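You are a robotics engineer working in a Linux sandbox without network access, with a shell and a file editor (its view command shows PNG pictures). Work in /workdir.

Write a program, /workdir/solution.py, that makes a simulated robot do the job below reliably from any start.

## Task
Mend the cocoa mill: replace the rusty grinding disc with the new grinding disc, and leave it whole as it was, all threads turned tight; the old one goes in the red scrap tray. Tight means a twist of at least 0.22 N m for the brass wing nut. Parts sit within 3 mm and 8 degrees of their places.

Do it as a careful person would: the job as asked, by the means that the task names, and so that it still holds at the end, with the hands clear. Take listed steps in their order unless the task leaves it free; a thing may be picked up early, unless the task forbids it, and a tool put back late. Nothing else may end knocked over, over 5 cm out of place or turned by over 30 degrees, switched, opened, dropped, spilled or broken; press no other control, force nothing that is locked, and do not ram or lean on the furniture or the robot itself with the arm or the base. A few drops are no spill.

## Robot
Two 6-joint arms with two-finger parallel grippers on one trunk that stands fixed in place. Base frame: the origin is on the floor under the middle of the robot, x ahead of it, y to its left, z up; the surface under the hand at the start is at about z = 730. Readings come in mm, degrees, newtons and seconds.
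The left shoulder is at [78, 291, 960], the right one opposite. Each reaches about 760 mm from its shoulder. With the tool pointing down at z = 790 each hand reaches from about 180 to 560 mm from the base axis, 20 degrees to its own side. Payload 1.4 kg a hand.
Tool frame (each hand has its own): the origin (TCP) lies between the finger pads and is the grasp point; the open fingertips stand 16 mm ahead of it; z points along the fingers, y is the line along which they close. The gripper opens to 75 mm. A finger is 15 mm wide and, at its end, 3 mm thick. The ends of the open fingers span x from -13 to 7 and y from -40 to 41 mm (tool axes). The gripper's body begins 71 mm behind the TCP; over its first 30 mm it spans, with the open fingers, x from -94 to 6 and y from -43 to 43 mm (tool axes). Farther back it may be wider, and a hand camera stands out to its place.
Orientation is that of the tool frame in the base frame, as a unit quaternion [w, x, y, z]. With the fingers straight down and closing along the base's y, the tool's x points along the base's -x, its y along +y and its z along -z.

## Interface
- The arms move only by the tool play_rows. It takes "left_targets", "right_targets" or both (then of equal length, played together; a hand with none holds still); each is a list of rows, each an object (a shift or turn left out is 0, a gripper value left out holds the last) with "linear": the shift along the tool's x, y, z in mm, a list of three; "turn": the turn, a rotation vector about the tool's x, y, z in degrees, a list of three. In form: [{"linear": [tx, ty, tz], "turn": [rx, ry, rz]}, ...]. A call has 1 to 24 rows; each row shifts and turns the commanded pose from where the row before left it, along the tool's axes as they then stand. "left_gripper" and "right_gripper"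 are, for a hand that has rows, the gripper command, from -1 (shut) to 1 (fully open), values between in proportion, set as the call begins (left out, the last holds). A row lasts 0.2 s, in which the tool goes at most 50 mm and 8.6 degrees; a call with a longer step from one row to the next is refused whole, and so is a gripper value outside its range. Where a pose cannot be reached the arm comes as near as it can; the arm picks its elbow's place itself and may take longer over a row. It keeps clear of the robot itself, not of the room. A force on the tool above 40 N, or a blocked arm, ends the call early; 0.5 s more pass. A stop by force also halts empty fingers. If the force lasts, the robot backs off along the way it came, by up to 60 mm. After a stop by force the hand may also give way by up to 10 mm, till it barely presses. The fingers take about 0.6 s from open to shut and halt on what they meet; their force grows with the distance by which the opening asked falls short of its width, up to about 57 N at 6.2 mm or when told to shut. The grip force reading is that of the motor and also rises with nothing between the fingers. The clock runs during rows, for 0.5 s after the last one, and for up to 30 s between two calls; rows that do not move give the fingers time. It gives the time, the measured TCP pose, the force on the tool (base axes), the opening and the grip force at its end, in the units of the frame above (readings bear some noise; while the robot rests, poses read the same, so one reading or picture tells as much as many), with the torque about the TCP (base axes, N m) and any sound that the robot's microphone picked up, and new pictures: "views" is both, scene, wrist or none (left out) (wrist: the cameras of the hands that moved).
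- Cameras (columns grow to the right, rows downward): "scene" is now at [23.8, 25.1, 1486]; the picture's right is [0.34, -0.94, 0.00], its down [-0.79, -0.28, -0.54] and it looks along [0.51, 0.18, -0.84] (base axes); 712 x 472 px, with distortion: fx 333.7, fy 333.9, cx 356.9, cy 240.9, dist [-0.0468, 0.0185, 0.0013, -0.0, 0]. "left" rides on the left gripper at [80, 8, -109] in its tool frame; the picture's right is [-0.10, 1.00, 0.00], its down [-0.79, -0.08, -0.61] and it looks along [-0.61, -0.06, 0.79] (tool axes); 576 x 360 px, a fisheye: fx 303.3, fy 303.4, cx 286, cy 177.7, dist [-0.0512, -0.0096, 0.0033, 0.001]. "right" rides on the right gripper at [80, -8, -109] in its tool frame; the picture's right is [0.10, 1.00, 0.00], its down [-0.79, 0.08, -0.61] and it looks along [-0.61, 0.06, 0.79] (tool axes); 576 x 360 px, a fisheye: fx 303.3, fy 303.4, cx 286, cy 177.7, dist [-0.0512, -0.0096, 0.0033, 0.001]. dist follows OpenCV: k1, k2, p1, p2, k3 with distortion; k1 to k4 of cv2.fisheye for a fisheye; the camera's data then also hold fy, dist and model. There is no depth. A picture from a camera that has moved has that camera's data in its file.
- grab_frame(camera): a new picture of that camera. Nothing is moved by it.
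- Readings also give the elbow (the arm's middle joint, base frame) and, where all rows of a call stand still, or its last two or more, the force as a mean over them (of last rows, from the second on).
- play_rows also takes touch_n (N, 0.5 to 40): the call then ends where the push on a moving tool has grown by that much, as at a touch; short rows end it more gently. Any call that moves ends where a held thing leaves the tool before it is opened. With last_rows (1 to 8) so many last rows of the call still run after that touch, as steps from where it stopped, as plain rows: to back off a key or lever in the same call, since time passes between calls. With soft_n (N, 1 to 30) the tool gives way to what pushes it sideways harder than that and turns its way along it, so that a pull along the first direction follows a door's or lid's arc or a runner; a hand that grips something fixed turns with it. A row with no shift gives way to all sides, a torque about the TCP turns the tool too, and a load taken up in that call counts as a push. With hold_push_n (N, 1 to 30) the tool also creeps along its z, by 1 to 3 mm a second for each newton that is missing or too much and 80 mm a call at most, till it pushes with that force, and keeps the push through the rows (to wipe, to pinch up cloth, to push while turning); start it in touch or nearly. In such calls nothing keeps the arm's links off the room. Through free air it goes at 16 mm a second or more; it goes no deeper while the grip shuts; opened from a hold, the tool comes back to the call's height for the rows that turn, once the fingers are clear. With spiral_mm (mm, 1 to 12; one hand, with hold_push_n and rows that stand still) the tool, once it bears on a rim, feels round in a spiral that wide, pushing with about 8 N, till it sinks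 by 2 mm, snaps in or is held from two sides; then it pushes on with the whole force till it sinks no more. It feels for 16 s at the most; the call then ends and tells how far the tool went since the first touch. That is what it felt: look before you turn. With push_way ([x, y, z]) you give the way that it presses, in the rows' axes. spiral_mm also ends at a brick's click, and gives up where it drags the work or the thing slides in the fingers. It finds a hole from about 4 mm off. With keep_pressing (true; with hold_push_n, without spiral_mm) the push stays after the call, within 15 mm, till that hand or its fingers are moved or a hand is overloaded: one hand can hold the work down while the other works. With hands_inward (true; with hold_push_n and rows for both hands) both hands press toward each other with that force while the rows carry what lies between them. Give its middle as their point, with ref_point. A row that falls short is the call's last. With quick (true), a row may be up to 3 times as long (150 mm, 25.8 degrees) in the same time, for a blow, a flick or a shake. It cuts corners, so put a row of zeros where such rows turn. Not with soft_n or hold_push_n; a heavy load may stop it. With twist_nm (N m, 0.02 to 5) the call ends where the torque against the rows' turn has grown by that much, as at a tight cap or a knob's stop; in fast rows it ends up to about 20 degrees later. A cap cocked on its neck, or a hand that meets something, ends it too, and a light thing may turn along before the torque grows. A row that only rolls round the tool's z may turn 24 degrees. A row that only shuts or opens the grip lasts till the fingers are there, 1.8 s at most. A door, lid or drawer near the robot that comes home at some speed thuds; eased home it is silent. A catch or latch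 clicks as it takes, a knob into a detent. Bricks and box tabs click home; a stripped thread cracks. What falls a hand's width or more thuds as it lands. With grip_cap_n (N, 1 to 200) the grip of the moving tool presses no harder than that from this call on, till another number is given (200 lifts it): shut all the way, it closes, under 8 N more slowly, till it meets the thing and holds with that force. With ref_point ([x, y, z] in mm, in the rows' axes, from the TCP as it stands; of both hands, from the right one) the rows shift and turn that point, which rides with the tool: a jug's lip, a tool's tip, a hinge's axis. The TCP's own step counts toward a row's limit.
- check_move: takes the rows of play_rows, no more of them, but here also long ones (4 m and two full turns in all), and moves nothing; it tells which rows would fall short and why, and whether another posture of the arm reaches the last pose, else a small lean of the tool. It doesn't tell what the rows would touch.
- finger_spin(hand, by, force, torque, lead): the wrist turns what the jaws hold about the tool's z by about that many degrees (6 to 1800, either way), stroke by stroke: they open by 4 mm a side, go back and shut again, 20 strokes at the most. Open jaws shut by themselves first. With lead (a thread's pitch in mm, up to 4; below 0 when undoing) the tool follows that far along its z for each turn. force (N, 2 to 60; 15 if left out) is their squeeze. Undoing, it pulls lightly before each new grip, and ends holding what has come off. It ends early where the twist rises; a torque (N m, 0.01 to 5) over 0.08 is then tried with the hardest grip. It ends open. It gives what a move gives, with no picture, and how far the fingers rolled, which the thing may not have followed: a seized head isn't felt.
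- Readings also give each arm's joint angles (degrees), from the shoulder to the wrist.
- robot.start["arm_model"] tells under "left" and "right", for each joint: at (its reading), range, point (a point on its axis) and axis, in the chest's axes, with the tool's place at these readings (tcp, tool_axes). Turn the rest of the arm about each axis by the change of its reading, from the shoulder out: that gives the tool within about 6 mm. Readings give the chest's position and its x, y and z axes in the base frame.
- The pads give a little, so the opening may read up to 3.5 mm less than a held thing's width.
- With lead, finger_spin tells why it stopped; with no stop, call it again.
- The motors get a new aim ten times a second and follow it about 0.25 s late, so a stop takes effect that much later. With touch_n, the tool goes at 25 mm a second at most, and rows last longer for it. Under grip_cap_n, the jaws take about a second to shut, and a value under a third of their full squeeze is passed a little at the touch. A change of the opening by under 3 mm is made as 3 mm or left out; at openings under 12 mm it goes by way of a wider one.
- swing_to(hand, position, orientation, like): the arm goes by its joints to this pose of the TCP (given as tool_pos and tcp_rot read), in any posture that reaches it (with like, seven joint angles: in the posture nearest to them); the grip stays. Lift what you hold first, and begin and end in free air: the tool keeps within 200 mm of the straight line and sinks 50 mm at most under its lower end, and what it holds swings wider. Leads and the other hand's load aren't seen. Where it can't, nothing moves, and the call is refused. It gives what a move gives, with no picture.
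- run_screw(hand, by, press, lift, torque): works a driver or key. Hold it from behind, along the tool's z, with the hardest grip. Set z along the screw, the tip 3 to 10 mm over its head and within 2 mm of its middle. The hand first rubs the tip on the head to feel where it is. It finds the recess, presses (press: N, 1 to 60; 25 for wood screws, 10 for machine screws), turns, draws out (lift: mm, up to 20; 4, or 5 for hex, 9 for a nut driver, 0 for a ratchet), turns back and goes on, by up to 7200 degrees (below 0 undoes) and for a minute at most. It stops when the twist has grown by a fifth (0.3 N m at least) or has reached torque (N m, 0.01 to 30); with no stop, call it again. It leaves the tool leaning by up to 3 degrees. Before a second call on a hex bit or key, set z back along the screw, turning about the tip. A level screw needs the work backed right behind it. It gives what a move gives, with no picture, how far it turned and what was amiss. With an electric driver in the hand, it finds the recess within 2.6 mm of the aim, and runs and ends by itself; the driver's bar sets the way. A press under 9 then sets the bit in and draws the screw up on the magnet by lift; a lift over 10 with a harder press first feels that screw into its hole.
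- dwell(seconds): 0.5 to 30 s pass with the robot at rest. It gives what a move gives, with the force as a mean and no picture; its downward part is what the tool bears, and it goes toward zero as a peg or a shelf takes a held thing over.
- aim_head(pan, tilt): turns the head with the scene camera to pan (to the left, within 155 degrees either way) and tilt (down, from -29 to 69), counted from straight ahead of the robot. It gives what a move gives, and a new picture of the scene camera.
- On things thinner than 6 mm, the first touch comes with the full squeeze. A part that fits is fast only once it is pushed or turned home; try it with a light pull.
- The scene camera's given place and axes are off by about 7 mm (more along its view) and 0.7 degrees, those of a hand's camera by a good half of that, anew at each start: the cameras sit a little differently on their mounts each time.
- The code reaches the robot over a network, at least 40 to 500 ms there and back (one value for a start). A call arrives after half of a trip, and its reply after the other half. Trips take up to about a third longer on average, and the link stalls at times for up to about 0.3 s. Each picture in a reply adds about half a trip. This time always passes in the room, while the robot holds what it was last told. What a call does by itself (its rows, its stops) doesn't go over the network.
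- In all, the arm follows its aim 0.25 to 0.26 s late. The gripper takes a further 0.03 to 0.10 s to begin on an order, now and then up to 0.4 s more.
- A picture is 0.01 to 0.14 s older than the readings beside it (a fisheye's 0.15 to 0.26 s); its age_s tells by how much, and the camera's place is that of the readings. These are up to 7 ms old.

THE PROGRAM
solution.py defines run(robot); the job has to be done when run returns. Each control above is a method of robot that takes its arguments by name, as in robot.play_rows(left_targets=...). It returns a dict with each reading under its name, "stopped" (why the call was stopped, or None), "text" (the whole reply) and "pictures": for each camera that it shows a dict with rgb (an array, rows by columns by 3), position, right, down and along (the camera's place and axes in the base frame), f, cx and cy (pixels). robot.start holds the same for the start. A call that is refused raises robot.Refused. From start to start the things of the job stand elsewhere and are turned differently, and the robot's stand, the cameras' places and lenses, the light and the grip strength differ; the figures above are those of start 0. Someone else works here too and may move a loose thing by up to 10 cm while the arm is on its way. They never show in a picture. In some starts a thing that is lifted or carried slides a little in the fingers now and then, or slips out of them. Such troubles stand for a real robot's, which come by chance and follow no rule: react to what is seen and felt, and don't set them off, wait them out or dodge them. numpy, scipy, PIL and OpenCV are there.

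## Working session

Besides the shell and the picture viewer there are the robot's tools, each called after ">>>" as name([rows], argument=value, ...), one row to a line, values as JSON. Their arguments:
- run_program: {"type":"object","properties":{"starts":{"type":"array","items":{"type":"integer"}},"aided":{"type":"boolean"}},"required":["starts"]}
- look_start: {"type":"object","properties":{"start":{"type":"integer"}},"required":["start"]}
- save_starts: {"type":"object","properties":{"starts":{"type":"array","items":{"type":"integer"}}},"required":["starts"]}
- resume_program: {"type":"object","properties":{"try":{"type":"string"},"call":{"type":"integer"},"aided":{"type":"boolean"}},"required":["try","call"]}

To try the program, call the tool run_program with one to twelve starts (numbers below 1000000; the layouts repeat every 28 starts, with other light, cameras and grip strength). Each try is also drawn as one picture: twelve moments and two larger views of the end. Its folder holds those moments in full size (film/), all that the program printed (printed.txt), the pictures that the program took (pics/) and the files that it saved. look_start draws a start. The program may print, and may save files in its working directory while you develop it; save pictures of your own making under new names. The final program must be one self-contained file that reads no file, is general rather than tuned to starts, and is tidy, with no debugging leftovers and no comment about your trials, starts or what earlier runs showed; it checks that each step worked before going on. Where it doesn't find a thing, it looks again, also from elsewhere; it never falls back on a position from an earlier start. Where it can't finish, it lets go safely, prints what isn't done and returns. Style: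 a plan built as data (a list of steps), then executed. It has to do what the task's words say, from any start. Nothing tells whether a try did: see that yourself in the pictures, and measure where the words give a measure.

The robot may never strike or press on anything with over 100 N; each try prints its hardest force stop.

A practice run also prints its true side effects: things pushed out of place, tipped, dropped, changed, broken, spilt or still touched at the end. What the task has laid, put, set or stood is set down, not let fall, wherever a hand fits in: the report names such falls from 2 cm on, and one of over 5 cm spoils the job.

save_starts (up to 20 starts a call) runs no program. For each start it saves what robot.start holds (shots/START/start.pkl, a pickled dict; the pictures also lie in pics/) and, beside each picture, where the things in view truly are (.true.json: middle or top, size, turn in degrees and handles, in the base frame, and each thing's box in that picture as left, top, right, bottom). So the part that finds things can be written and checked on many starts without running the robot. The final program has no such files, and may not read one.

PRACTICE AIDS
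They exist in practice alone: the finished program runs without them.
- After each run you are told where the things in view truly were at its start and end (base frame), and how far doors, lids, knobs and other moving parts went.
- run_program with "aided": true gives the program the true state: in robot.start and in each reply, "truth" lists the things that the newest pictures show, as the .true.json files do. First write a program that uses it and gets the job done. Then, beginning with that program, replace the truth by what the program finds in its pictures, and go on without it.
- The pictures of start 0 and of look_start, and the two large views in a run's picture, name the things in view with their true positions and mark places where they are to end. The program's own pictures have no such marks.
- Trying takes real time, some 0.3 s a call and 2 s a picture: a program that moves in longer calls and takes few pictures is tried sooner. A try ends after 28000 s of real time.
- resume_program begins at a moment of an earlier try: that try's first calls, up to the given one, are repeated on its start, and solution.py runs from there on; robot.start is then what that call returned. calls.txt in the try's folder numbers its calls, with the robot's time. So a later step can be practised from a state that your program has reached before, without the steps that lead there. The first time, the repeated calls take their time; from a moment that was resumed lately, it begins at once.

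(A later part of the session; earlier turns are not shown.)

```bash
cd /workdir && cat src/h_bench.py
```

```text
LEANS = (10, 17, 24, 32, 40, 0, -12, -20, -28, -34)
PLAYS = (22, 11)   # by how much the fingers open wider than a thing: as a rule, and where it is hemmed in
CARD_TINT = (0.255, -0.07)   # of the pink card that lies flat on the table


def level(T, z):
    """The pose set upright at a height."""
    return pose((*T[:2, 3], z), (0, 0, heading(T)))


@functools.lru_cache
def hand_points(opening, margin=0):
    """Points of the fingers, and of the gripper's body, camera and wrist grown by a margin, in the tool's frame."""
    blocks = [((-94, 7), (-47, 47), (-105, -60)), ((45, 100), (-25, 25), (-130, -92)),
              ((-40, 40), (-40, 40), (-230, -120))]
    points = [solid.edges[::2, :3] for solid in fingers(opening)]
    for block in blocks:
        axes = [np.linspace(low - margin, high + margin, int((high - low) / 12) + 2) for low, high in block]
        points.append(np.stack(np.meshgrid(*axes), -1).reshape(-1, 3))
    return np.vstack(points)


class Thing:
    """A thing of the job, and where it is believed to be."""

    TILTS = list(itertools.product((0, -20, 20), (0, 45, 90, 125, 180)))

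    def __init__(self, name, solids, period, pinch=0.0, width=0.0, weight=0.0, holes=(0,)):
        self.name, self.solids = name, solids
        self.shell = solids     # the solids by whose edges it is recognised
        self.period = period    # the turn after which it looks the same; 0 for a round thing
        self.pinch, self.width, self.weight = pinch, width, weight
        self.points = np.vstack([solid.edges[::2, :3] for solid in solids])
        self.holes = np.array([(0, y, 0) for y in holes])
        self.middle = self.points.mean(0)
        self.size = np.linalg.norm(self.points - self.middle, axis=1).mean()
        self.pose, self.in_hand, self.mounted = None, None, False
        self.lost = False       # it is no longer at its pose
        self.askew = False      # it lies as it fell
        self.upturned = False   # it is a disc that fell on its hub
        self.failed = []        # the tool's poses with which it could not be picked up
        self.slack = 12.0       # by how many millimetres the pose may be off
        self.play = PLAYS[0]

    def opening(self, grasp):
        """How wide the fingers are opened to go round it."""
        return self.width_in(grasp) + self.play

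    def yaws(self, step=15):
        return range(0, self.period or 1, step)

    def attitudes(self):
        """The ways in which it may lie after a fall."""
        return [rot((0, 0, yaw)) @ rot((pitch, 0, 0)) @ rot((0, roll, 0))
                for pitch, roll in self.TILTS for yaw in range(0, 360, 12)]

    def plausible(self, view, fits):
        """Those of the fits that nothing else in the view speaks against."""
        return fits

    def fit_askew(self, view, T, scale, among):
        """The best fit near a pose, free to tilt."""
        centred = placed(self.solids, pose(-self.middle))
        turn = np.array([4, 4, 3 * bool(self.period)])
        fit = view.fit(centred, T @ pose(self.middle), 2.5 * scale, scale * turn, among)
        fit.pose = fit.pose @ pose(-self.middle)
        return fit

    def resting(self, T, z=TABLE_Z):
        """The pose raised or lowered till the thing touches a height."""
        return raised(T, z - apply(T, self.points)[:, 2].min())

    @property
    def flat(self):
        """Whether it lies so that only fingertips that touch the ground can take it."""
        return False

    def lie(self, T):
        """Take T for the pose in which it lies after a fall."""
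        self.pose = T

    def grips(self, bearing):
        """The arguments of grip_pose with which a hand from this bearing might take it, each after its cost."""
        yaws = heading(self.pose) + np.array([0, 180]) if self.period else bearing + np.arange(-90, 91, 30)
        for yaw, lean in itertools.product(yaws, LEANS):
            awkward = max(0, slant(-self.grip_pose(yaw, lean)[:3, 2] @ self.pose[:3, :3]) - 58)
            yield abs(lean - 10) + abs(wrap(yaw - bearing)) / 6 + 3 * awkward, (yaw, lean)

    def grip_pose(self, yaw, lean, roll=0):
        """The tool's pose for holding it, with the yaw nearest to the given one."""
        centre = apply(self.pose, UP * self.pinch)
        if self.period:
            yaw += wrap(heading(self.pose) - yaw, 180)
        T = hand_at(centre + UP * (max(0, lean - 17) / 12 + abs(roll) / 6), yaw, lean, roll)
        if not self.askew:
            return T
        across, axis = T[:3, 1], self.pose[:3, 2]
        if not self.flat:
            line = self.pose[:3, 1] * (self.pose[:3, 1] @ across) if self.period else across - axis * (axis @ across)
            T = pose(centre, bend(across, line)) @ pose(-centre) @ T
        tip = min(apply(T, FINGERTIP), key=lambda corner: corner[2])
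        ground = max(TABLE_Z, apply(self.pose, self.points)[:, 2].min()) + 2.5
        return pose((*centre[:2], ground) - tip) @ T if self.flat else raised(T, max(0, ground - tip[2]))

    def grasp(self, T):
        """The tool's pose in the thing's frame, once the fingers have shut at T."""
        return inv(self.pose) @ T

    def width_in(self, grasp):
        return self.width

    def handy(self, grasp):
        """Whether it can be fitted from this grasp, and not merely be set down."""
        return slant(-grasp[:3, 2]) < 42 and grasp[2, 0] < 0.26

    def footing(self, grasp, clearance):
        """Its pose on the table, as nearly upright as a hand with this grasp and clearance can set it."""
        hand = hand_points(self.opening(grasp))
        hand = apply(grasp, hand[hand[:, 2] < -20])
        poses = [self.resting(pose(turn=share * rotvec(bend(-grasp[:3, 2], UP)))) for share in np.linspace(0, 1, 40)]
        return next((T for T in poses if apply(T, hand)[:, 2].min() > TABLE_Z + clearance), poses[-1])


class Nut(Thing):
    """A wing nut. It is taken by the wing tips or, where the hand has no room for that, by its hub."""

    def __init__(self, name):
        super().__init__(name, NUT, 180, 17, 42, 0.3)

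    @property
    def flat(self):
        return self.askew and slant(self.pose[:3, 2]) > 60

    def grips(self, bearing):
        yield from super().grips(bearing)
        if not self.askew:
            for side, lean, roll in itertools.product(range(4), LEANS, (0, 12, -12)):
                yaw = heading(self.pose) + 90 * side
                if roll or side % 2:
                    cost = 30 + abs(lean - 10) + abs(wrap(yaw - bearing)) / 6 + 2 * abs(roll)
                    yield cost, (yaw, lean, roll, side % 2)

    def grip_pose(self, yaw, lean, roll=0, by_hub=False):
        if not by_hub:
            return super().grip_pose(yaw, lean, roll)
        yaw += wrap(heading(self.pose) + 90 - yaw, 180)
        return hand_at(apply(self.pose, UP * (12.5 + abs(roll) / 4)), yaw, lean, roll)

    def width_in(self, grasp):
        return 18 if abs(grasp[0, 1]) > 0.8 else self.width

    def handy(self, grasp):
        return super().handy(grasp) and (self.flat or abs(grasp[1, 1]) > 0.99)


class Disc(Thing):
    """A grinding disc. It is taken by its hub or, when it has fallen on that, from the side by its rim."""

    TILTS = [(0, roll) for roll in (0, 12, 25, 40, 60, 155, 168, 180)]

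    def __init__(self, name, material):
        super().__init__(name, disc_of(material), 0, 18, HUB, 4.0)

    def opening(self, grasp):
        return 36 if self.upturned else super().opening(grasp)

    def plausible(self, view, fits):
        """The underside is told by the dark hole in its middle; of a circle's two tilts, the flat one is likelier."""
        def shows_hole(fit):
            pixels = view.lens.project(apply(fit.pose, np.vstack([ring(3, 1.5, sides=6), ring(15, 1.5, sides=18)])))
            light = view.photo.sample(view.photo.features, pixels[None])[0, :, 0]
            return fit.score > 0.45 and np.median(light[:6]) < np.percentile(light[6:], 25) - 0.5

        tilts = {fit: slant((inv(view.world) @ fit.pose)[:3, 2]) for fit in fits}
        upturned = [fit for fit in fits if tilts[fit] > 90 and shows_hole(fit)]
        best = max((fit.score for fit in upturned), default=0)
        flat = [fit for fit in upturned if tilts[fit] > 170 and fit.score > best - 0.1]
        return flat or upturned or [fit for fit in fits if tilts[fit] < 90]

    def lie(self, T):
        self.pose, self.upturned = T, T[2, 2] < 0
        self.width = PLATE if self.upturned else HUB

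    def grips(self, bearing):
        if not self.upturned:
            yield from super().grips(bearing)
            return
        for swivel, lean in itertools.product(range(-75, 76, 15), (55, -55, 47, -47)):
            across = self.grip_pose(bearing + swivel, lean)[:3, 1]
            yield abs(swivel) / 3 + 150 * (1 - abs(across @ self.pose[:3, 2])), (bearing + swivel, lean)

    def grip_pose(self, yaw, lean, roll=0):
        """For the rim the hand is rolled onto its side; the lean's sign tells onto which."""
        if not self.upturned:
            return super().grip_pose(yaw, lean, roll)
        axis, ahead = self.pose[:3, 2], rot((0, 0, yaw))[:, 0]
        point = apply(self.pose, UP * PLATE / 2) - 33 * unit(ahead - axis * (axis @ ahead)) + 4 * UP
        return hand_at(point, yaw, abs(lean)) @ pose(PINCH, (0, 0, 90 * np.sign(lean))) @ pose(-PINCH)

    def grasp(self, T):
        grasp = super().grasp(T)
        if not self.upturned:
            return grasp
        R = bend(grasp[:3, 1], UP * np.sign(grasp[2, 1])) @ grasp[:3, :3]
        return pose(UP * PLATE / 2 - 37 * R[:, 2] - R @ PINCH, R)


class Bench:
    """The table with the things on it, as the cameras show it."""

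    def __init__(self, robot):
        self.robot = robot
        self.arms = [Arm(robot, "left"), Arm(robot, "right")]
        self.mill = Thing("mill", MILL, 360)
        self.tray = Thing("scrap tray", TRAY, 90)
        self.tray.shell = TRAY_SHELL
        self.old, self.new = Disc("rusty disc", "rust"), Disc("new disc", "steel")
        self.bridge = Thing("bridge", BRIDGE, 180, 39, 23, 3.5, (STUD_Y, -STUD_Y))
        self.nuts = [Nut("first wing nut"), Nut("second wing nut")]
        self.things = [self.mill, self.tray, self.old, self.new, self.bridge, *self.nuts]
        self.bare, self.card = np.zeros((2, *GRID.shape[:2]), bool)

    def at(self, y, z, yaw=0.0):
        """A pose in the mill's frame."""
        return self.mill.pose @ pose((0, y, z), (0, 0, yaw))

    def standing(self, *but):
        return [t for t in self.things if t.pose is not None and t.in_hand is None and not t.lost and t not in but]

    @staticmethod
    def seated(part, height):
        return part.mounted and part.pose[2, 3] < TABLE_Z + height + 2.7

    def scrapped(self):
        if self.old.upturned:
            return self.in_tray(self.old.pose, 48)
        return not self.old.askew and self.in_tray(self.old.pose, 22)

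    def in_tray(self, T, within):
        return np.abs((inv(self.tray.pose) @ T)[:2, 3]).max() < within

    def in_the_way(self, part):
        """Whether a part lies on the mill, the tray or the new disc."""
        points = apply(part.pose, part.points)
        return any(self.footprint(apply(thing.pose, thing.points))[cells(points)].any()
                   for thing in (self.mill, self.tray, self.new))

    def nearest_arm(self, point):
        """The arm nearest to a point, with the other one taken out of its way."""
        arm, other = sorted(self.arms, key=lambda each: np.linalg.norm((point - each.chain.base)[:2]))
        self.rest(other)
        return arm

    def rest(self, arm):
        """Take an arm out of the way."""
        side = np.sign(arm.chain.base[1])
        home = hand_at((260, side * 400, 950), side * 20)
        if np.linalg.norm(arm.pinch - apply(home, PINCH)) > 30:
            if self.mill.pose is None:
                arm.move(home)
            else:
                self.travel(arm, home)
            arm.swing(home)

    # Seeing

    def head_view(self, pan=0.0, tilt=56.0):
        for arm in self.arms:
            if not arm.holds:
                self.rest(arm)
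        self.robot.aim_head(pan=pan, tilt=tilt)
        picture = self.robot.grab_frame(camera="scene")["pictures"]["scene"]
        view = View(picture, Lens(picture), inv(camera_pose(picture)), doubt(np.eye(4), (5, 5, 7), 0.7))
        if self.mill.pose is not None:
            self.anchor(view)
        return view

    def chart(self):
        """See where the table is bare, and where only card lies on it."""
        tint, shown = self.head_view().top()
        tint = ndimage.uniform_filter(tint, (3, 3, 1))
        bare, card = (shown & (np.linalg.norm(tint - each, axis=-1) < 0.13) for each in (TINT["table"][1:], CARD_TINT))
        self.bare = ndimage.binary_closing(bare)
        self.card = ndimage.binary_dilation(ndimage.binary_opening(card, np.ones((9, 9))), iterations=2)

    def anchor(self, view, *but):
        """Correct a view by the mill, if it shows it."""
        mill = self.mill
        parts = [thing for thing in self.standing(*but) if thing.mounted]
        solids = sum((placed(part.solids, inv(mill.pose) @ part.pose) for part in parts), MILL)
        among = self.standing(mill, *parts)
        fit = view.fit(solids, mill.pose, among=among)
        if fit.score < 0.52 and fit.length > 60:
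            starts = [view.candidates(solids, [mill.pose], 60, count=1)[0][1]]
            starts += [pose(20 * rot((0, 0, yaw))[:, 0]) @ mill.pose for yaw in range(0, 360, 60)]
            for start in starts:
                moved = copy.copy(view)
                moved.world = view.world @ start @ inv(mill.pose)
                other = moved.fit(solids, mill.pose, among=among)
                if other.score > max(fit.score + 0.02, 0.5) and other.length > 0.6 * fit.length:
                    fit = other
                if fit.score > 0.56:
                    break
        view.say = '%.2f/%.0f' % (fit.score, fit.length)  #dev
        if fit.score < 0.45 or fit.length < 45:
            return False
        view.accept(fit)
        view.world = fit.pose @ inv(mill.pose)
        return True

    def spot(self, view, thing, near, radius):
        """The best fit of a thing within radius of a point, if there is a good one."""
        solids = thing.shell
        first = 0 if thing.pose is None else heading(thing.pose) - thing.period / 2
        poses = [pose((*near[:2], TABLE_Z), (0, 0, first + yaw)) for yaw in thing.yaws()]
        fits = [(alike, view.fit(solids, T, (4, 4, 0), (0, 0, 8 * bool(thing.period)), self.standing(thing)))
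                for alike, T in view.candidates(solids, poses, radius, self.standing(thing))]
        alike, fit = max(fits, key=lambda item: item[0] + item[1].score)
        print('  spot', thing.name, '%.2f %.2f' % (alike, fit.score), (inv(view.world) @ fit.pose)[:3, 3])  #dev
        return fit if alike > 0.55 and fit.score > 0.45 else None

    def find(self, thing):
        """Find a thing that stands anywhere on the table."""
< truncated lines 326-336 >
...doubt(arm.mount @ pose((-20, 0, -60)), 4, 1.5)
        return View(picture, arm.lens, arm.mount @ inv(arm.pose), ways, [(fingers(arm.width), arm.mount)])

    def review(self):
        """Find again the things that are no longer where they were."""
        view = self.head_view()
        for thing in self.standing(self.mill):
            if not thing.mounted and not thing.askew:
                fit = view.fit(thing.shell, thing.pose, (2, 2, 0), (0, 0, 3 * bool(thing.period)), self.standing(thing))
                print('  review', thing.name, '%.2f' % fit.score)  #dev
                thing.lost = fit.score < 0.45
        if self.tray.lost:
            self.find(self.tray)
        for thing in self.things:
            if thing.lost:
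                self.hunt(thing)

    def traces(self, view, thing):
        return Traces(view, thing, self.standing(), self.bare, self.heights(0))

    def hunt(self, thing):
        """Find a part however it lies: close by, where the head's camera shows traces of it, then from the sides."""
        near, first = thing.pose[:3, 3], (0, 50, -50)[len(thing.failed) % 3]
        for radius, swivel in ((0, first), (200, 0), (200, 75), (200, -75), (600, 0)):
            points = [near] if swivel or not radius else []
            if radius:
                traces = self.traces(self.head_view(), thing)
                points = [traces.points[pixel] for pixel in traces.blobs(near, radius, 2)] + points
            for point in points:
                T = self.inspect(thing, point, swivel, thing.pose)
                if T is not None and np.linalg.norm((T[:3, 3] - point)[:2]) > 45:
                    closer = self.inspect(thing, T[:3, 3], 0, T)
                    T = T if closer is None else closer
                if T is not None:
                    return self.found(thing, T)
        raise Trouble(f"the {thing.name} is not to be seen")

    def inspect(self, thing, point, swivel, guess):
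        """The pose of a lost part, if a hand above a point sees it."""
        view = self.hover(on_table(point[:2]), swivel)
        if view is None:
            return None
        traces = self.traces(view, thing)
        fit = traces.explain(traces.blobs(point, 150, 2), [guess])
        self.robot.note('hunt', thing=thing.name, state=freeze(self), world=view.world, ways=view.ways, hand=view.hand[0][1], point=point, table=traces.table)  #dev
        print('  hunt', self.robot.n, thing.name, point, *['| %.2f %.2f %.0f %.2f %s tilt %.0f' % (*r[:4], r[4][:3, 3], slant(r[4][:3, 2])) for r in traces.table[:1]], bool(fit))  #dev
        return inv(view.world) @ fit.pose if fit else None

    def hover(self, point, swivel):
        """A view of a point on the table from a hand above it, if one gets there."""
        arm = self.nearest_arm(point)
        top, ahead = self.heights(10), unit((point - arm.chain.base) * (1, 1, 0))
        for back, lean in ((0, 0), (20, 10), (50, 20), (90, 30), (-50, -10)):
            T = hand_at(point + 150 * UP - back * ahead, arm.bearing(point) + swivel, lean)
            if self.depth(top, apply(T, hand_points(FULL_OPENING))) < -20 and arm.room(T) > 2 and arm.reaches([T]):
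                self.travel(arm, T)
                view = self.hand_view(arm)
                if self.anchor(view):
                    arm.seen_at(inv(view.world) @ arm.mount)
                return view
        return None

    def found(self, thing, T):
        """Take T for the pose of a lost part: it is still on its seat, stands on the table, or lies askew."""
        if thing.period:
            turn = heading(thing.pose) - heading(T)
            T = T @ pose(turn=(0, 0, turn - wrap(turn, thing.period)))
        upright = slant(T[:3, 2]) < 6
        thing.lost, thing.slack = False, 4.0
        thing.mounted = thing.mounted and upright and np.linalg.norm((T - thing.pose)[:3, 3] * (1, 1, 0.4)) < 4
        thing.askew = not (thing.mounted or upright and T[2, 3] < TABLE_Z + 6 and not self.in_tray(T, 60))
        if thing.mounted:
            thing.pose = pose((*thing.pose[:2, 3], T[2, 3]), (0, 0, heading(T)))
        else:
            thing.lie(T if thing.askew else level(T, TABLE_Z))

    def look(self, arm, thing=None):
        """Correct the hand's pose, and those of what it holds and of a thing; say if the thing or the mill was seen."""
        view = self.hand_view(arm)
        before = arm.pinch; say = ''  #dev
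        if arm.holds:
            arm.hold_seen = self.check_hold(arm, view)
            say += ' held %.2f' % self.held_score  #dev
        anchored = self.anchor(view, thing)
        seen = self.sight(view, thing) if thing else anchored
        say += ' %s %.2f' % (thing.name, self.sight_score) if thing else ''  #dev
        if anchored or seen:
            arm.seen_at(inv(view.world) @ arm.mount)
        if arm.holds:
            arm.holds.pose = arm.pose @ arm.holds.in_hand
        self.robot.note('look', side=arm.side, world=view.world, X=arm.mount, width=arm.width, poses={t.name: t.pose for t in self.things}, held=arm.holds and arm.holds.name, say=view.say + say, jump=arm.pinch - before)  #dev
        return seen

    def sight(self, view, thing):
        """Correct a thing's pose by a view, and the view by the thing."""
        if thing.askew:
            fit = thing.fit_askew(view, thing.pose, 1, self.standing(thing))
            self.sight_score = fit.score  #dev
            if fit.score > 0.4:
                thing.pose = view.accept(fit)
            return fit.score > 0.4
        turn = (0, 0, 10 * bool(thing.period))
        shift = (0.3, 0.3, 1.5) if thing.mounted else (thing.slack, thing.slack, 0)
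        fit = view.fit(thing.shell, thing.pose, shift, turn, self.standing(thing))
        if fit.score < 0.45:
            if thing.mounted:
                fits = [view.fit(thing.shell, thing.pose @ pose(turn=(0, 0, yaw)), (0.3, 0.3, 3), turn,
                                 self.standing(thing)) for yaw in thing.yaws(45)]
            else:
                fits = [self.spot(view, thing, thing.pose[:3, 3], 130) or fit]
            fit = max(fit, *fits, key=lambda f: f.score)
        self.sight_score = fit.score  #dev
        if fit.score < 0.4:
            return False
        if thing.mounted:
            T = inv(view.world) @ fit.pose
            thing.pose = pose((*thing.pose[:2, 3], T[2, 3]), (0, 0, heading(T) if thing.period else 0))
        else:
            thing.pose, thing.slack = level(view.accept(fit), thing.pose[2, 3]), 3.0
            view.world = fit.pose @ inv(thing.pose)
        return True

    def check_hold(self, arm, view):
        """See how a thing sits between the fingers; say if that could be made out."""
        thing, among, fits = arm.holds, view.scene(self.standing()), []
        pinch = arm.mount @ pose(PINCH)
        for scale, swing in ((1, 0), (3, 0), (3, -35), (3, 35), (3, -70), (3, 70)):
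            guess = pinch @ pose(turn=(0, swing, 0)) @ pose(-PINCH) @ thing.in_hand
            fit = search(view.photo, thing.solids, guess, scale * doubt(pinch, (1.5, 0.7, 1.5), (1.5, 3, 2)), among)
            fits.append((fit.score - 0.03 * (scale > 1) - 0.05 * bool(swing), fit.pose))
            if fits[-1][0] > 0.48:
                break
        score, T = max(fits, key=lambda item: item[0])
        self.held_score = score  #dev
        if score > 0.4:
            thing.in_hand = inv(arm.mount) @ T
        view.hand.append((thing.solids, arm.mount @ thing.in_hand))
        return score > 0.4

    # Finding room

    @staticmethod
    def footprint(points):
        hull = cv2.convexHull(np.column_stack(cells(points)[::-1]).astype(np.int32))
        return cv2.fillConvexPoly(np.zeros(GRID.shape[:2], np.uint8), hull, 1) > 0

    def heights(self, margin, *but):
        """The top view of what a hand has to pass over, widened by a margin."""
        covers = []
        for thing in self.things:
            for solid in thing.solids if thing.pose is not None and not thing.lost else []:
                corners = apply(thing.pose, solid.corners)
                covers.append((self.footprint(corners), corners[:, 2].max() if thing in self.standing(*but) else 0))
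        known = ndimage.binary_dilation(np.any([cover for cover, _ in covers], 0), iterations=5)
        backdrop = ~np.logical_or.accumulate(self.bare[::-1])[::-1] & (GRID[..., 0] > self.mill.pose[0, 3] + 150)
        table = ndimage.binary_erosion(self.footprint(GRID[self.bare]), iterations=7)
        clutter = ndimage.binary_opening(~self.bare & ~known & (table & ~self.card | backdrop), np.ones((3, 3)))
        top = TABLE_Z + clutter * np.clip(2.5 * CELL * np.cumsum(backdrop & self.bare.any(0), 0), 22, 270)
        for cover, height in covers:
            top[cover] = np.maximum(top[cover], height)
        top[GRID[..., 0] < 160] = 850
        size = 2 * round(margin / CELL) + 1
        return cv2.dilate(top, cv2.getStructuringElement(cv2.MORPH_ELLIPSE, (size, size)))

    @staticmethod
    def depth(top, points):
        """By how much the points have to rise to be over the heights."""
        return (top[cells(points)] - points[:, 2]).max()

    def travel(self, arm, T):
        """Go to a pose over whatever lies between, no higher than needed."""
        points = hand_points(arm.width)
        if arm.holds:
            points = np.vstack([points, apply(arm.holds.in_hand, arm.holds.points)])
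        top, start = self.heights(18), arm.goal
        a, b = apply(start, PINCH), apply(T, PINCH)
        tilt_a, tilt_b = (rot((0, 0, -heading(P))) @ P[:3, :3] for P in (start, T))
        swivels, on_its_side = (arm.swivel(start), arm.swivel(T)), max(abs(start[2, 1]), abs(T[2, 1])) > 0.3
        n = int(max(np.linalg.norm(b - a) / 12, abs(swivels[1] - swivels[0]) / 6)) + 2
        path = []
        for t in np.linspace(0, 1, n):
            point = a + (b - a) * t
            R = (rot((0, 0, arm.bearing(point) + np.interp(t, (0, 1), swivels)))
                 @ rot(rotvec(tilt_b @ tilt_a.T) * t) @ tilt_a)
            if on_its_side:
                R = bend(R[:, 2], unit((1 - t) * start[:3, 2] + t * T[:3, 2])) @ R
            path.append(pose(point - R @ PINCH, R))
        need = ndimage.maximum_filter1d([P[2, 3] + self.depth(top, apply(P, points)) + 25 for P in path], 3)
        need = np.minimum(np.maximum.accumulate(need), np.maximum.accumulate(need[::-1])[::-1])
        arm.move(*[raised(P, max(0, z - P[2, 3])) for P, z in zip(path, need)], T, rest=2)

    def allows(self, arm, thing, poses, top, points, spare):
        """Whether the arm can come down on a thing and have it at these poses of the tool, with degrees to spare."""
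        if any(self.depth(top, apply(T, points)) > -1 for T in (over(poses[0], 45), *poses)):
            return False
        above = raised(poses[0], max(45, TABLE_Z + 115 + thing.pinch - poses[0][2, 3]))
        return all(arm.room(T) > spare for T in (above, *poses)) and arm.reaches([above, *poses])

    def grips(self, thing, top):
        """The arms and the grips with which a thing might be taken, the handiest first."""
        centre, options = apply(thing.pose, UP * thing.pinch), []
        for arm in self.arms:
            distance = np.linalg.norm(centre[:2] - arm.chain.base[:2])
            for cost, grip in thing.grips(arm.bearing(centre)):
                T = thing.grip_pose(*grip)
                bulk = hand_points(thing.opening(thing.grasp(T)) - 2, 10)
                cramped = np.clip(self.depth(top, apply(T, bulk)) + 1, 0, 10)
                failures = sum(np.linalg.norm(rotvec(T[:3, :3] @ F[:3, :3].T)) < 12 for F in thing.failed)
                options.append((cost + distance / 12 + 5 * cramped + 15 * failures, arm, grip))
        return [option[1:] for option in sorted(options, key=lambda option: option[0])]

    @staticmethod
    def facing(arm, grasp, point, swivel):
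        """The upright pose at a point for which the hand has this swivel."""
        return pose(point, (0, 0, arm.bearing(point) + swivel - heading(grasp)))

    def free_places(self, arm, thing, grasp, clearance=8):
        """Poses on the bare table near the mill, those first that are roomy and well within reach."""
        room = ndimage.distance_transform_edt(self.bare & (self.heights(0) <= TABLE_Z)) * CELL
        footing, options = thing.footing(grasp, clearance), []
        wanted = 42 + slant(footing[:3, 2]) / 2
        for xy in GRID[::5, ::5][room[::5, ::5] > 30]:
            distance = np.linalg.norm(xy - self.mill.pose[:2, 3])
            reach = np.linalg.norm(xy - arm.chain.base[:2])
            for swivel in range(-100, 101, 20) if distance < 280 and reach < 600 else ():
                place = self.facing(arm, footing @ grasp, (*xy, 0), swivel) @ footing
                gap = room[cells(apply(place, thing.points[::3]))].min()
                if gap > 18:
                    cost = (distance + 4 * max(0, wanted - gap) + abs(swivel) / 4 + abs(reach - 380) / 3
                            + 2 * max(0, 325 - xy[0]) + 2 * max(0, reach - 470))
                    options.append((cost, place))
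        return [[place] for _, place in sorted(options, key=lambda option: option[0])]

    def any_places(self, arm, thing, grasp):
        """Free places, and after them those on which the thing is left more and more tilted."""
        for clearance in (8, 26, 55):
            yield from self.free_places(arm, thing, grasp, clearance)

    def place_for(self, arm, thing, grasp, places, spares=(7, 0)):
        """The first of the places to which the thing can be brought; each lists the poses that it goes through."""
        top, options = self.heights(4, thing), list(places(arm, thing, grasp))
        for spare, margin in itertools.product(spares, (10, 0)):
            points = hand_points(thing.opening(grasp) - 2, margin)
            for poses in options:
                if self.allows(arm, thing, [T @ grasp for T in poses], top, points, spare):
                    return poses[0]
        return None

    def route(self, thing, places, any_grasp):
        """An arm and a grip with which a thing can be brought to one of the places, if there are any."""
        top = self.heights(4, thing)
        for spare, (arm, grip) in itertools.product((9, 2), self.grips(thing, top)):
            T = thing.grip_pose(*grip)
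            grasp = thing.grasp(T)
            points = hand_points(thing.opening(grasp) - 2)
            if ((any_grasp or thing.handy(grasp)) and self.allows(arm, thing, [T], top, points, min(spare, 5))
                    and self.place_for(arm, thing, grasp, places, [spare]) is not None):
                return arm, grip
        return None

    def shared_places(self, arm, thing, grasp):
        """Free places, those first that both arms reach with ease."""
        def reach(poses):
            return max(440, *(np.linalg.norm(poses[0][:2, 3] - each.chain.base[:2]) for each in self.arms))

        return sorted(self.free_places(arm, thing, grasp), key=reach)
```

```bash
cd /workdir && sed -n 322,340p src/h_bench.py && cat t43.py t44.py
```

```text
        return fit if alike > 0.55 and fit.score > 0.45 else None

    def find(self, thing):
        """Find a thing that stands anywhere on the table."""
        for pan, tilt in ((0, 56), (-25, 50), (25, 50), (0, 66)):
            view = self.head_view(pan, tilt)
            fit = self.spot(view, thing, (420, 0), 600)
            if fit:
                thing.pose, thing.slack, thing.lost = level(inv(view.world) @ fit.pose, TABLE_Z), 5.0, False
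                return
        raise Trouble(f"the {thing.name} is not to be seen")

    def hand_view(self, arm):
        picture = self.robot.grab_frame(camera=arm.side)["pictures"][arm.side]
        ways = arm.unsure() * doubt(arm.mount @ pose((-20, 0, -60)), 4, 1.5)
        return View(picture, arm.lens, arm.mount @ inv(arm.pose), ways, [(fingers(arm.width), arm.mount)])

    def review(self):
        """Find again the things that are no longer where they were."""
from t41 import *
R=[r for r in pickle.load(open('tmp/mc0.pkl','rb')) if r[3]=='none']
for d,step,T,_,_ in R:
    job=bench_at(d,step);t=time.time();print(d[5:],step,T[:2,3],trial(job,step,T),'%.0f'%(time.time()-t),end='; ')
from t41 import *
R=[r for r in pickle.load(open('tmp/mc0.pkl','rb')) if r[3]=='none' and r[1]==5]
for d,step,T,_,_ in R:
    job=bench_at(d,step);b=job.bench;thing=b.new
    b.bare=(b.bare|ndimage.binary_dilation(b.footprint(apply(thing.pose,thing.points)),iterations=2))&~b.footprint(apply(T,thing.points))
    thing.pose=T;top=b.heights(4,thing);s=''
    for arm in b.arms:
        for lean in (32,40,44):
            G=thing.grip_pose(arm.bearing(T[:3,3]),lean);pts=hand_points(50)
            s+=' %s%d d%.0f r%.0f/%.0f/%.0f'%(arm.side[0],lean,b.depth(top,apply(G,pts)),arm.room(G),arm.room(raised(G,20)),arm.room(raised(G,45)))
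    print(T[:2,3],s)
```

```bash
cd /workdir && cat src/i_job.py src/w_run.py
```

```text
TWIST = 0.32    # N m beyond the wrist's own friction to which the nuts are turned; the task asks for 0.22


class Turning:
    """How a wing nut on its stud is turned: by the wing tips, in strokes of half a turn; way is 1 to undo it, else -1.

    On a far stud the hand has to be rolled away from the shoulder, and is rolled over midway."""

    def __init__(self, arms, nut, stud, way):
        self.nut, self.way = nut, way
        point = stud + UP * (nut.pinch + 10)

        def merit(arm, lean, roll):
            poses = [hand_at(point, arm.bearing(point) + 90 * side, lean, -side * roll) for side in (-1, 0, 1)]
            distance = np.linalg.norm(point[:2] - arm.chain.base[:2])
            return min(12, *map(arm.room, poses)) - abs(lean - 10) / 10 - distance / 20 - 3 * bool(roll) - roll / 2

        options = itertools.product(arms, (5, 10, 15, 20), (0, 4, 8, 12))
        self.arm, self.lean, self.roll = max(options, key=lambda option: merit(*option))

    def stroke(self):
        """The grip for the nut as it now stands, and the swivel at which that stroke ends."""
        bearing, way = self.arm.bearing(self.nut.pose[:3, 3]), self.way
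        swivel = wrap(heading(self.nut.pose) - bearing + 10 * way, 180) - 10 * way
        if self.roll and swivel * way < -10:
            return (bearing + swivel, self.lean, way * self.roll), 15 * way
        return (bearing + swivel, self.lean, -way * self.roll), 90 * way


class Hands:
    """Ways of handling the things on the bench."""

    def __init__(self, bench):
        self.bench = bench

    def look(self, arm, thing=None):
        if not self.bench.look(arm, thing):
            if thing:
                thing.lost = True
            raise Trouble(f"the {thing.name if thing else 'mill'} is not to be seen where it was")

    def foot(self, arm):
        """Where the foot of what the hand holds is, in the mill's frame."""
        return (inv(self.bench.mill.pose) @ arm.pose @ arm.holds.in_hand)[:3, 3]

    def settle(self, arm, goal, thing=None, within=1.0, rounds=4, least=0):
        """Look and trim till the hand is at the pose that goal() gives."""
        for done in range(rounds + 1):
            self.look(arm, thing)
            if arm.holds and not arm.hold_seen:
                raise Trouble(f"the {arm.holds.name} is not in the hand as it should be")
            T = goal()
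            points = apply(arm.holds.in_hand, arm.holds.holes) if arm.holds else PINCH + [(0, 20, 0), (0, -20, 0)]
            miss = np.linalg.norm((apply(T, points) - apply(arm.pose, points)) * (1, 1, 0.4), axis=1).max()
            print('   settle', self.bench.robot.n, '%.1f' % miss, arm.pinch - apply(T, PINCH), rotvec(arm.pose[:3, :3] @ T[:3, :3].T)) if VERBOSE else 0  #dev
            if miss > 15:
                raise Trouble("the hand is far from where it should be")
            if (miss < within and done >= least) or done == rounds:
                return
            arm.trim(T)

    def approach(self, arm, thing, grip):
        """Bring the open fingers round a thing."""
        def at(height):
            return over(thing.grip_pose(*grip), height)

        planned = at(0)
        arm.grip(thing.opening(thing.grasp(planned)), 2)
        for _ in range(4):
            self.bench.travel(arm, at(45))
            self.look(arm, thing)
            change = inv(planned) @ at(0)
            if np.linalg.norm(change[:3, 3]) > 25 or np.linalg.norm(rotvec(change[:3, :3])) > 20:
                raise Trouble(f"the {thing.name} has been moved")
            if np.linalg.norm((arm.pinch - apply(at(45), PINCH))[:2]) < 15:
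                break
        if thing.upturned:
            self.settle(arm, lambda: at(34), thing, within=2.5, rounds=3)
            for height in (12, 0, 0):
                arm.move(pose(apply(at(height), PINCH) - arm.pinch) @ arm.goal, pace=4, rest=2, free=False)
                self.look(arm, thing)
                print('  rim', self.bench.robot.n, (inv(at(0)) @ arm.pose)[:3, 3], arm.force, thing.pose[:3, 3], slant(thing.pose[:3, 2]))  #dev
            return
        arm.move(at(40), at(14), pace=10)
        self.settle(arm, lambda: at(14), thing, within=4, rounds=1)
        height = 4 * thing.flat
        arm.move(at(height), pace=4, rest=2)
        self.settle(arm, lambda: at(height), thing, within=1.5, rounds=3)
        if thing.flat:
            arm.trim(at(height), 13)
            self.look(arm, thing)
            print('  flat', self.bench.robot.n, arm.pinch - apply(at(0), PINCH), 'tips', apply(arm.pose, FINGERTIP)[:, 2].min() - TABLE_Z, 'nut', apply(thing.pose, thing.points)[:, 2].min() - TABLE_Z)  #dev

    def close_on(self, arm, thing):
        arm.grip(0)
        grasp = thing.grasp(arm.pose)
        if abs(arm.width - thing.width_in(grasp)) > 4:
            thing.lost = True
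            raise Trouble(f"the fingers have missed the {thing.name}")
        arm.holds, thing.in_hand, thing.askew = thing, inv(grasp), False

    def let_go(self, arm):
        thing = arm.holds
        T, opening = arm.pose @ thing.in_hand, thing.opening(inv(thing.in_hand))
        thing.pose = pose(thing.pose[:3, 3], (0, 0, heading(T))) if thing.mounted else T
        arm.holds, thing.in_hand, arm.load = None, None, 0.0
        arm.grip(opening)

    def release(self, arm):
        """Let the support take over the weight, open and draw back."""
        arm.load = 0.0
        arm.move(raised(arm.pose, -1), free=False)
        self.let_go(arm)
        arm.move(over(arm.goal, 45), pace=10)

    def lift(self, arm, height):
        """Raise what the hand holds straight up."""
        thing, start = arm.holds, arm.pose
        arm.goal, arm.load, thing.mounted = start, thing.weight, False
        arm.move(raised(start, height), pace=5, rest=2, free=False)
        if arm.miss[2] < -20:
            raise Trouble(f"the {thing.name} does not come away")
        self.bench.look(arm)

    def take(self, thing, places, second_best=None):
        """Pick a thing up in such a way that it can be brought to one of the places; return the arm."""
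        bench = self.bench
        bench.chart()
        detour = bench.free_places if thing.askew else bench.shared_places
        choices = [(places, False), (second_best, False), (detour, True), (bench.any_places, True)]
        for play, (goal, for_now) in itertools.product(PLAYS, choices):
            thing.play = play
            way = goal and bench.route(thing, goal, any_grasp=for_now)
            if way:
                break
        else:
            raise Trouble(f"there is no way to take the {thing.name}")
        arm, grip = way
        print(' take', self.bench.robot.n, thing.name, arm.side, 'swivel %.0f' % arm.swivel(thing.grip_pose(*grip)), grip[1:], thing.pose[:3, 3], 'askew %.0f' % slant(thing.pose[:3, 2]) if thing.askew else '')  #dev
        thing.failed.append(thing.grip_pose(*grip))
        self.approach(arm, thing, grip)
        self.close_on(arm, thing)
        self.lift(arm, 45 if thing.mounted else 25)
        thing.failed, thing.play = [], PLAYS[0]
        if for_now:
            self.lower(arm, self.carry(arm, detour, 35))
            raise Trouble(f"the {thing.name} had to be set down for a better grasp")
        return arm

    def carry(self, arm, places, height):
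        """Bring what the hand holds to a height over the first of the places that will do; return that."""
        thing = arm.holds
        place = self.bench.place_for(arm, thing, inv(thing.in_hand), places)
        if place is None:
            raise Trouble(f"there is no place for the {thing.name}")
        self.bench.travel(arm, raised(place, height) @ inv(thing.in_hand))
        return place

    def press_down(self, arm, farthest, step=4.0, lag=4.5):
        """Go down in steps till the hand stays behind, as it does when something bears it."""
        before = arm.miss[2]
        for _ in range(int(farthest / step)):
            arm.move(raised(arm.goal, -step), pace=3, free=False)
            if arm.miss[2] - before > lag:
                return
        raise Trouble(f"nothing bears the {arm.holds.name}")

    def lower(self, arm, place):
        """Set what the hand holds down on a place, feeling for it, and let go."""
        thing = arm.holds
        self.bench.look(arm)
        arm.move(raised(place, 25) @ inv(thing.in_hand), raised(place, 10) @ inv(thing.in_hand), pace=6, free=False)
        self.press_down(arm, 52)
        print(' lowered', thing.name, (arm.pose @ thing.in_hand)[:3, 3] - place[:3, 3], arm.miss, 'tilt %.0f lean %.0f' % (slant(place[:3, 2]), slant(-arm.pose[:3, 2])))  #dev
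        if arm.hold_seen and (arm.pose @ thing.in_hand)[2, 3] > place[2, 3] + 11:
            self.bench.bare[np.linalg.norm(GRID - place[:2, 3], axis=-1) < 40] = False
            raise Trouble(f"something lies where the {thing.name} was to go")
        self.release(arm)
        thing.pose, thing.slack = level(thing.pose, apply(place, thing.points)[:, 2].min()), 4.0
        if slant(place[:3, 2]) > 10 or thing.upturned or not arm.hold_seen:
            thing.lost = True
            self.bench.hunt(thing)
        else:
            self.look(arm, thing)

    def set_aside(self, arm):
        self.lower(arm, self.carry(arm, self.bench.any_places, 35))

    def slide(self, disc, point):
        """Hook a corner of the shut fingertips into the hole of an upturned disc, and draw it to a point."""
        arm = self.bench.nearest_arm(point)

        def at(height):
            T = hand_at(point, arm.bearing(point), 28)
            return pose(disc.pose[:3, 3] + UP * height - apply(T, FINGERTIP[0])) @ T

        arm.grip(0)
        self.bench.travel(arm, at(45))
        self.look(arm, disc)
        arm.move(at(12), pace=10, rest=2)
        self.settle(arm, lambda: at(5), disc, within=1.5, rounds=3)
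        arm.trim(at(5), 16)
        way = (point - disc.pose[:3, 3]) * (1, 1, 0)
        end = arm.pinch + way + 4 * unit(way)
        for _ in range(4):
            arm.move(pose((end - arm.pinch) * (0.7, 0.7, 0)) @ arm.goal, pace=3, free=False)
        arm.goal = arm.pose
        arm.move(raised(arm.goal, 50), pace=10, free=False)
        arm.grip(FULL_OPENING)
        disc.pose, disc.lost = pose(way) @ disc.pose, True
        self.bench.hunt(disc)

    def offer(self, arm, seat, entry):
        """Line what the hand holds up with its seat, and bring it down over the height at which it enters."""
        thing = arm.holds

        def at(height):
            return raised(seat, TABLE_Z + height - seat[2, 3]) @ inv(thing.in_hand)

        if self.foot(arm)[2] > entry + 30:
            self.look(arm)
            height = max(entry + 15, STUD_TOP - 10)
            arm.move(raised(at(height), arm.pose[2, 3] - at(height)[2, 3]), at(height), pace=6)
        self.look(arm)
        arm.move(at(entry + 12), at(entry + 5), pace=4, rest=2)
        self.settle(arm, lambda: at(entry + 5), within=0.9, rounds=5, least=1)
        arm.trim(at(entry + 5), 13)
        self.look(arm)
        self.report(arm, 'offered', False)  #dev

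    def leave(self, arm, seat):
        """Let go of a part that is on its seat, and see that it stays there."""
        thing = arm.holds
        thing.pose, thing.mounted = seat, True
        self.release(arm)
        self.look(arm, thing)

    def report(self, arm, tag, look=True):  #dev
        if look: self.bench.look(arm)  #dev
        P = inv(self.bench.mill.pose) @ arm.pose @ arm.holds.in_hand  #dev
        print(' ', self.bench.robot.n, tag, P[:3, 3], 'tilt', rotvec(P[:3, :3] @ rot((0, 0, -heading(P))))[:2], 'yaw %.1f' % heading(P), 'F', arm.force, 'Tz %.2f' % arm.torque[2])  #dev

    # Wing nuts

    @staticmethod
    def sweep(arm, centre, angle, rise=0.0, **options):
        """Turn the hand about the upright through centre."""
        start, n = arm.goal, int(abs(angle) / 30) + 1
        arm.move(*[raised(turned(start, centre, angle * t), rise * t) for t in np.arange(1, n + 1) / n], **options)

    def seize(self, nut, way):
        """Take a nut on its stud by the wing tips; return the way of turning it and the swivel at the stroke's end."""
        turning = Turning(self.bench.arms, nut, on_table(nut.pose[:2, 3], STUD_TOP), way)
        print('  turning', self.bench.robot.n, turning.arm.side, turning.lean, turning.roll)  #dev
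        for other in self.bench.arms:
            if other is not turning.arm:
                self.bench.rest(other)
        grip, end = turning.stroke()
        self.approach(turning.arm, nut, grip)
        self.close_on(turning.arm, nut)
        return turning, end

    def regrip(self, turning):
        """Let go of a nut, turn back clear over the bridge and take it again; return the swivel at the stroke's end."""
        arm, nut = turning.arm, turning.nut
        self.let_go(arm)
        arm.goal = arm.pose
        grip, end = turning.stroke()
        T, (yaw, lean, roll) = nut.grip_pose(*grip), grip
        above, back = apply(T, PINCH) + 11 * UP, arm.swivel(T) - arm.swivel(arm.goal)
        way = [hand_at(above, yaw - back * t, lean, roll * (1 - 2 * t)) for t in np.linspace(1, 0, 8)]
        arm.move(raised(arm.goal, 11), *way, T, pace=6, turn_pace=15, quick=True, rest=2)
        self.settle(arm, lambda: nut.grip_pose(*grip), nut, within=2, rounds=2)
        self.close_on(arm, nut)
        arm.goal = nut.grip_pose(*grip)
        return end

    def on_thread(self, arm):
        """Try by a light pull whether the thread holds the nut in the hand."""
        arm.goal = arm.pose
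        before = arm.pinch[2]  #dev
        arm.move(raised(arm.goal, 18), pace=10, rest=2, free=False)
        rise = arm.pinch[2] - before  #dev
        self.bench.look(arm)
        print('  pull', self.bench.robot.n, 'foot %.1f rise %.1f' % (self.foot(arm)[2], rise))  #dev
        if self.foot(arm)[2] > STUD_TOP + 5:
            return False
        arm.move(raised(arm.goal, -18), pace=10, free=False)
        return True

    def unscrew(self, nut):
        """Turn a nut off its stud and set it aside."""
        self.bench.chart()
        turning, end = self.seize(nut, 1)
        arm = turning.arm
        for _ in range(40):
            self.sweep(arm, nut.pose[:3, 3], max(0, end - arm.swivel(arm.goal)), 0.6, free=False)
            if nut.pose[2, 3] - TABLE_Z > STUD_TOP - 3.5 and not self.on_thread(arm):
                self.lift(arm, 20)
                return self.set_aside(arm)
            end = self.regrip(turning)
        raise Trouble(f"the {nut.name} does not come off")

    @staticmethod
    def twist(arm):
        """The torque on a nut: the reading less the wrist's own friction, which shows while the nut runs free."""
        return arm.torque[2] - np.median([0.12, *arm.idle_twists])

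    def tightening_stroke(self, arm, nut, end):
        """Turn a nut till the hand's swivel is end, in small steps where it resists; say if it is tight."""
        wary_until = arm.swivel(arm.pose) - 2
        while arm.swivel(arm.goal) > end + 2:
            if self.twist(arm) > 0.08 or arm.swivel(arm.pose) > wary_until:
                self.sweep(arm, nut.pose[:3, 3], -1.5, free=False)
            else:
                angle = min(45, arm.swivel(arm.goal) - end)
                try:
                    self.sweep(arm, nut.pose[:3, 3], -angle, turn_pace=3.5, free=False, twist_nm=0.15)
                    arm.idle_twists.append(arm.torque[2])
                except Trouble as stop:
                    print('  stop', self.bench.robot.n, '%.2f' % arm.torque[2], str(stop)[:70])  #dev
                    if "torque" not in str(stop):
                        raise
                    wary_until = arm.swivel(arm.pose) - 4
            if nut.width - arm.width > 4:
                raise Trouble(f"the fingers have slipped on the {nut.name}")
            first = self.twist(arm)
            print('  twist %.2f at %.1f' % (first, arm.swivel(arm.pose))) if first > 0.15 else 0  #dev
            if first > TWIST:
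                arm.grip(0, 2)
                if first + self.twist(arm) > 2 * TWIST:
                    print(f"The {nut.name} bears a twist of {(first + self.twist(arm)) / 2:.2f} N m.")
                    return True
        return False

    def screw_on(self, nut):
        turning, end = self.seize(nut, -1)
        for _ in range(40):
            if self.tightening_stroke(turning.arm, nut, end):
                self.release(turning.arm)
                return self.look(turning.arm, nut)
            end = self.regrip(turning)
        raise Trouble(f"the {nut.name} does not get tight")

    def clear(self, arm):
        """After a mishap: set down what the hand still holds, open it and draw back."""
        thing = arm.holds
        if thing:
            arm.grip(0, 3)
            if abs(arm.width - thing.width_in(inv(thing.in_hand))) > 4:
                self.let_go(arm)
                thing.lost = True
            elif thing.mounted:
                self.release(arm)
            else:
                self.lift(arm, 15)
                self.set_aside(arm)
        if arm.width < 45:
            arm.grip(60)
        self.bench.rest(arm)

    def abandon(self, arm):
        """Set what the hand holds down on the spot."""
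        if arm.holds and not arm.holds.mounted:
            self.press_down(arm, arm.pinch[2] - TABLE_Z + 20)
        if arm.holds:
            self.release(arm)


class Job:
    """The steps of mending the mill. Each takes up from whatever state a mishap has left."""

    def __init__(self, robot):
        self.bench = Bench(robot)
        self.hands = Hands(self.bench)

    def survey(self):
        bench = self.bench
        seats = {bench.old: (0, STONE_TOP), bench.bridge: (0, POST_TOP),
                 bench.nuts[0]: (STUD_Y, BAR_TOP), bench.nuts[1]: (-STUD_Y, BAR_TOP)}
        if bench.mill.pose is None:
            bench.mill.shell = sum((placed(part.solids, pose((0, *seat))) for part, seat in seats.items()), MILL)
            bench.find(bench.mill)
        for part, seat in seats.items():
            part.pose, part.mounted = bench.at(*seat), True
        bench.chart()
        bench.find(bench.tray)
        bench.find(bench.new)

    def take_off_nut(self, number):
        nut = self.bench.nuts[number]
        if nut.mounted:
            self.hands.unscrew(nut)
        elif self.bench.in_the_way(nut):
            self.hands.set_aside(self.hands.take(nut, self.bench.free_places))

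    def take_off_bridge(self):
        if self.bench.in_the_way(self.bench.bridge):
            self.hands.set_aside(self.hands.take(self.bench.bridge, self.bench.free_places))

    def scrap_old_disc(self):
        bench, hands = self.bench, self.hands

        def in_tray(arm, thing, grasp):
            point = bench.tray.pose[:3, 3] + UP * TRAY_FLOOR
            return [[bench.facing(arm, grasp, point, swivel)] for swivel in (0, -30, 30, -60, 60)]

        for _ in range(2):
            if bench.scrapped() and bench.old.upturned and not bench.in_tray(bench.old.pose, 11):
                hands.slide(bench.old, bench.tray.pose[:3, 3])
        if not bench.scrapped():
            arm = hands.take(bench.old, in_tray)
            hands.carry(arm, in_tray, 60)
            hands.look(arm, bench.tray)
            hands.carry(arm, in_tray, 45)
            hands.look(arm, bench.tray)
            hands.lower(arm, hands.carry(arm, in_tray, 40))
        if not bench.scrapped():
            raise Trouble("the rusty disc is not in the tray")

    def fit_new_disc(self):
        """The square hole cannot be seen from above, so the disc is turned on the spindle's tip till it drops."""
        bench, hands, disc = self.bench, self.hands, self.bench.new
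        centre = bench.at(0, STONE_TOP)[:3, 3]

        def on_spindle(arm, thing, grasp):
            return [[bench.facing(arm, grasp, centre, swivel) for swivel in (50, 0, -52)]]

        def on_tip():
            foot = hands.foot(arm)
            return foot[2] > SPINDLE_TOP - 5 and np.linalg.norm(foot[:2]) < 2.2

        if bench.seated(disc, STONE_TOP):
            return
        arm = hands.take(disc, on_spindle)
        seat, begun_at = hands.carry(arm, on_spindle, STUD_TOP + 18 - STONE_TOP), 50
        for _ in range(7):
            hands.offer(arm, seat, SPINDLE_TOP)
            arm.load = 0.0
            while on_tip() and arm.swivel(arm.goal) > -50:
                hands.sweep(arm, centre, -4, turn_pace=1.5, free=False)
                if not on_tip():
                    hands.look(arm)
            hands.report(arm, 'turned', False)  #dev
            if hands.foot(arm)[2] <= SPINDLE_TOP - 5:
                arm.goal = arm.pose
                hands.press_down(arm, 36, 6, 8)
                hands.look(arm)
                hands.report(arm, 'home', False)  #dev
                if hands.foot(arm)[2] < STONE_TOP + 3:
                    return hands.leave(arm, seat)
            begun_at = min(arm.swivel(arm.pose) + 6, begun_at - 2) if arm.swivel(arm.pose) > -45 else 50
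            arm.goal, arm.load = arm.pose, disc.weight
            arm.move(raised(arm.goal, SPINDLE_TOP + 14 - hands.foot(arm)[2]), pace=5, free=False)
            seat = bench.facing(arm, inv(disc.in_hand), centre, begun_at)
            hands.sweep(arm, centre, wrap(heading(seat @ inv(disc.in_hand)) - heading(arm.goal)), free=False)
        raise Trouble("the new disc does not go onto the spindle")

    def fit_bridge(self):
        bench, hands, bridge = self.bench, self.hands, self.bench.bridge

        def as_it_was(arm, thing, grasp):
            return [[bench.at(0, POST_TOP)]]

        def either_way(arm, thing, grasp):
            return [[bench.at(0, POST_TOP, yaw)] for yaw in (0, 180)]

        if bench.seated(bridge, POST_TOP):
            return
        arm = hands.take(bridge, as_it_was, either_way)
        seat = hands.carry(arm, either_way, STUD_TOP + 25 - POST_TOP)
        for _ in range(6):
            hands.offer(arm, seat, STUD_TOP)
            if hands.foot(arm)[2] < STUD_TOP - 2.5:
                hands.press_down(arm, 56, 7, 10)
                hands.look(arm)
                hands.report(arm, 'home', False)  #dev
                if hands.foot(arm)[2] < POST_TOP + 2.5:
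                    return hands.leave(arm, seat)
            arm.goal = arm.pose
            arm.move(raised(arm.goal, STUD_TOP + 14 - hands.foot(arm)[2]), pace=5, free=False)
        raise Trouble("the bridge does not go onto the studs")

    def start_nut(self, nut, y):
        bench, hands = self.bench, self.hands
        tip = bench.at(y, STUD_TOP)[:3, 3]
        turner = Turning(bench.arms, nut, tip, -1).arm

        def on_stud(arm, thing, grasp):
            spans = (90, 70, 50) if arm is turner else (90,)
            return [[bench.facing(arm, grasp, tip, side * span) for side in (1, 0, -1)] for span in spans]

        arm = hands.take(nut, on_stud)
        seat = hands.carry(arm, on_stud, 32)
        span = arm.swivel(seat @ inv(nut.in_hand))
        for _ in range(6):
            hands.offer(arm, seat, STUD_TOP)
            if np.linalg.norm(hands.foot(arm)[:2] - (0, y)) < 2.2:
                hands.sweep(arm, tip, -2 * span, turn_pace=5, free=False)
                if hands.on_thread(arm):
                    return hands.leave(arm, raised(seat, -1))
            arm.goal = arm.pose
            arm.move(raised(arm.goal, 14), pace=5, free=False)
            hands.sweep(arm, tip, span - arm.swivel(arm.goal), free=False)
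        raise Trouble(f"the {nut.name} does not catch the thread")

    def fit_nut(self, number):
        nut = self.bench.nuts[number]
        if not nut.mounted:
            self.start_nut(nut, (STUD_Y, -STUD_Y)[number])
        self.hands.screw_on(nut)
        if not self.bench.seated(nut, BAR_TOP):
            self.hands.unscrew(nut)
            raise Trouble(f"the {nut.name} got tight above the bridge")

    def stand_clear(self):
        self.bench.review()
        if not self.bench.scrapped():
            self.scrap_old_disc()
            self.bench.head_view()

    def recover(self):
        """Empty the hands, and see anew where the loose things are."""
        for arm in self.bench.arms:
            self.hands.clear(arm)
        if self.bench.mill.pose is not None:
            self.bench.review()


PLAN = [
    ("find the mill, the scrap tray and the new disc", Job.survey),
    ("take off the first wing nut", Job.take_off_nut, 0),
    ("take off the second wing nut", Job.take_off_nut, 1),
    ("take off the bridge", Job.take_off_bridge),
    ("put the rusty disc in the scrap tray", Job.scrap_old_disc),
    ("put the new disc on the spindle", Job.fit_new_disc),
    ("put the bridge back", Job.fit_bridge),
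    ("screw on the first wing nut", Job.fit_nut, 0),
    ("screw on the second wing nut", Job.fit_nut, 1),
    ("check that the first wing nut is still tight", Job.fit_nut, 0),
    ("draw back and look the work over", Job.stand_clear),
]
ATTEMPTS = 10


def succeeds(robot, words, action, *arguments):
    try:
        action(*arguments)
        return True
    except (Trouble, robot.Refused) as trouble:
        print(f"Could not {words}: {trouble}")
        print('   at call', robot.n); _tb.print_exc(limit=-4, file=_sys.stdout) if VERBOSE else 0  #dev
        return False


def run(robot):
    if SNAP: job, first = restore(robot, SNAP)  #dev
    else: first = 0  #dev
    job = Job(robot)
    for number, (words, step, *arguments) in enumerate(PLAN):
        if number < first: continue  #dev
        snapshot(job, number)  #dev
        if number >= LAST: return  #dev
        for attempt in range(ATTEMPTS):
            ready = attempt == 0 or succeeds(robot, "get ready again", job.recover)
            if ready and succeeds(robot, words, step, job, *arguments):
                break
            if STOP: return snapshot(job, number)  #dev
        else:
            for arm in job.bench.arms:
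                succeeds(robot, "let go", job.hands.abandon, arm)
            print("Not done:", "; ".join(later[0] for later in PLAN[number:]))
            return
    print("The mill is mended.")
```

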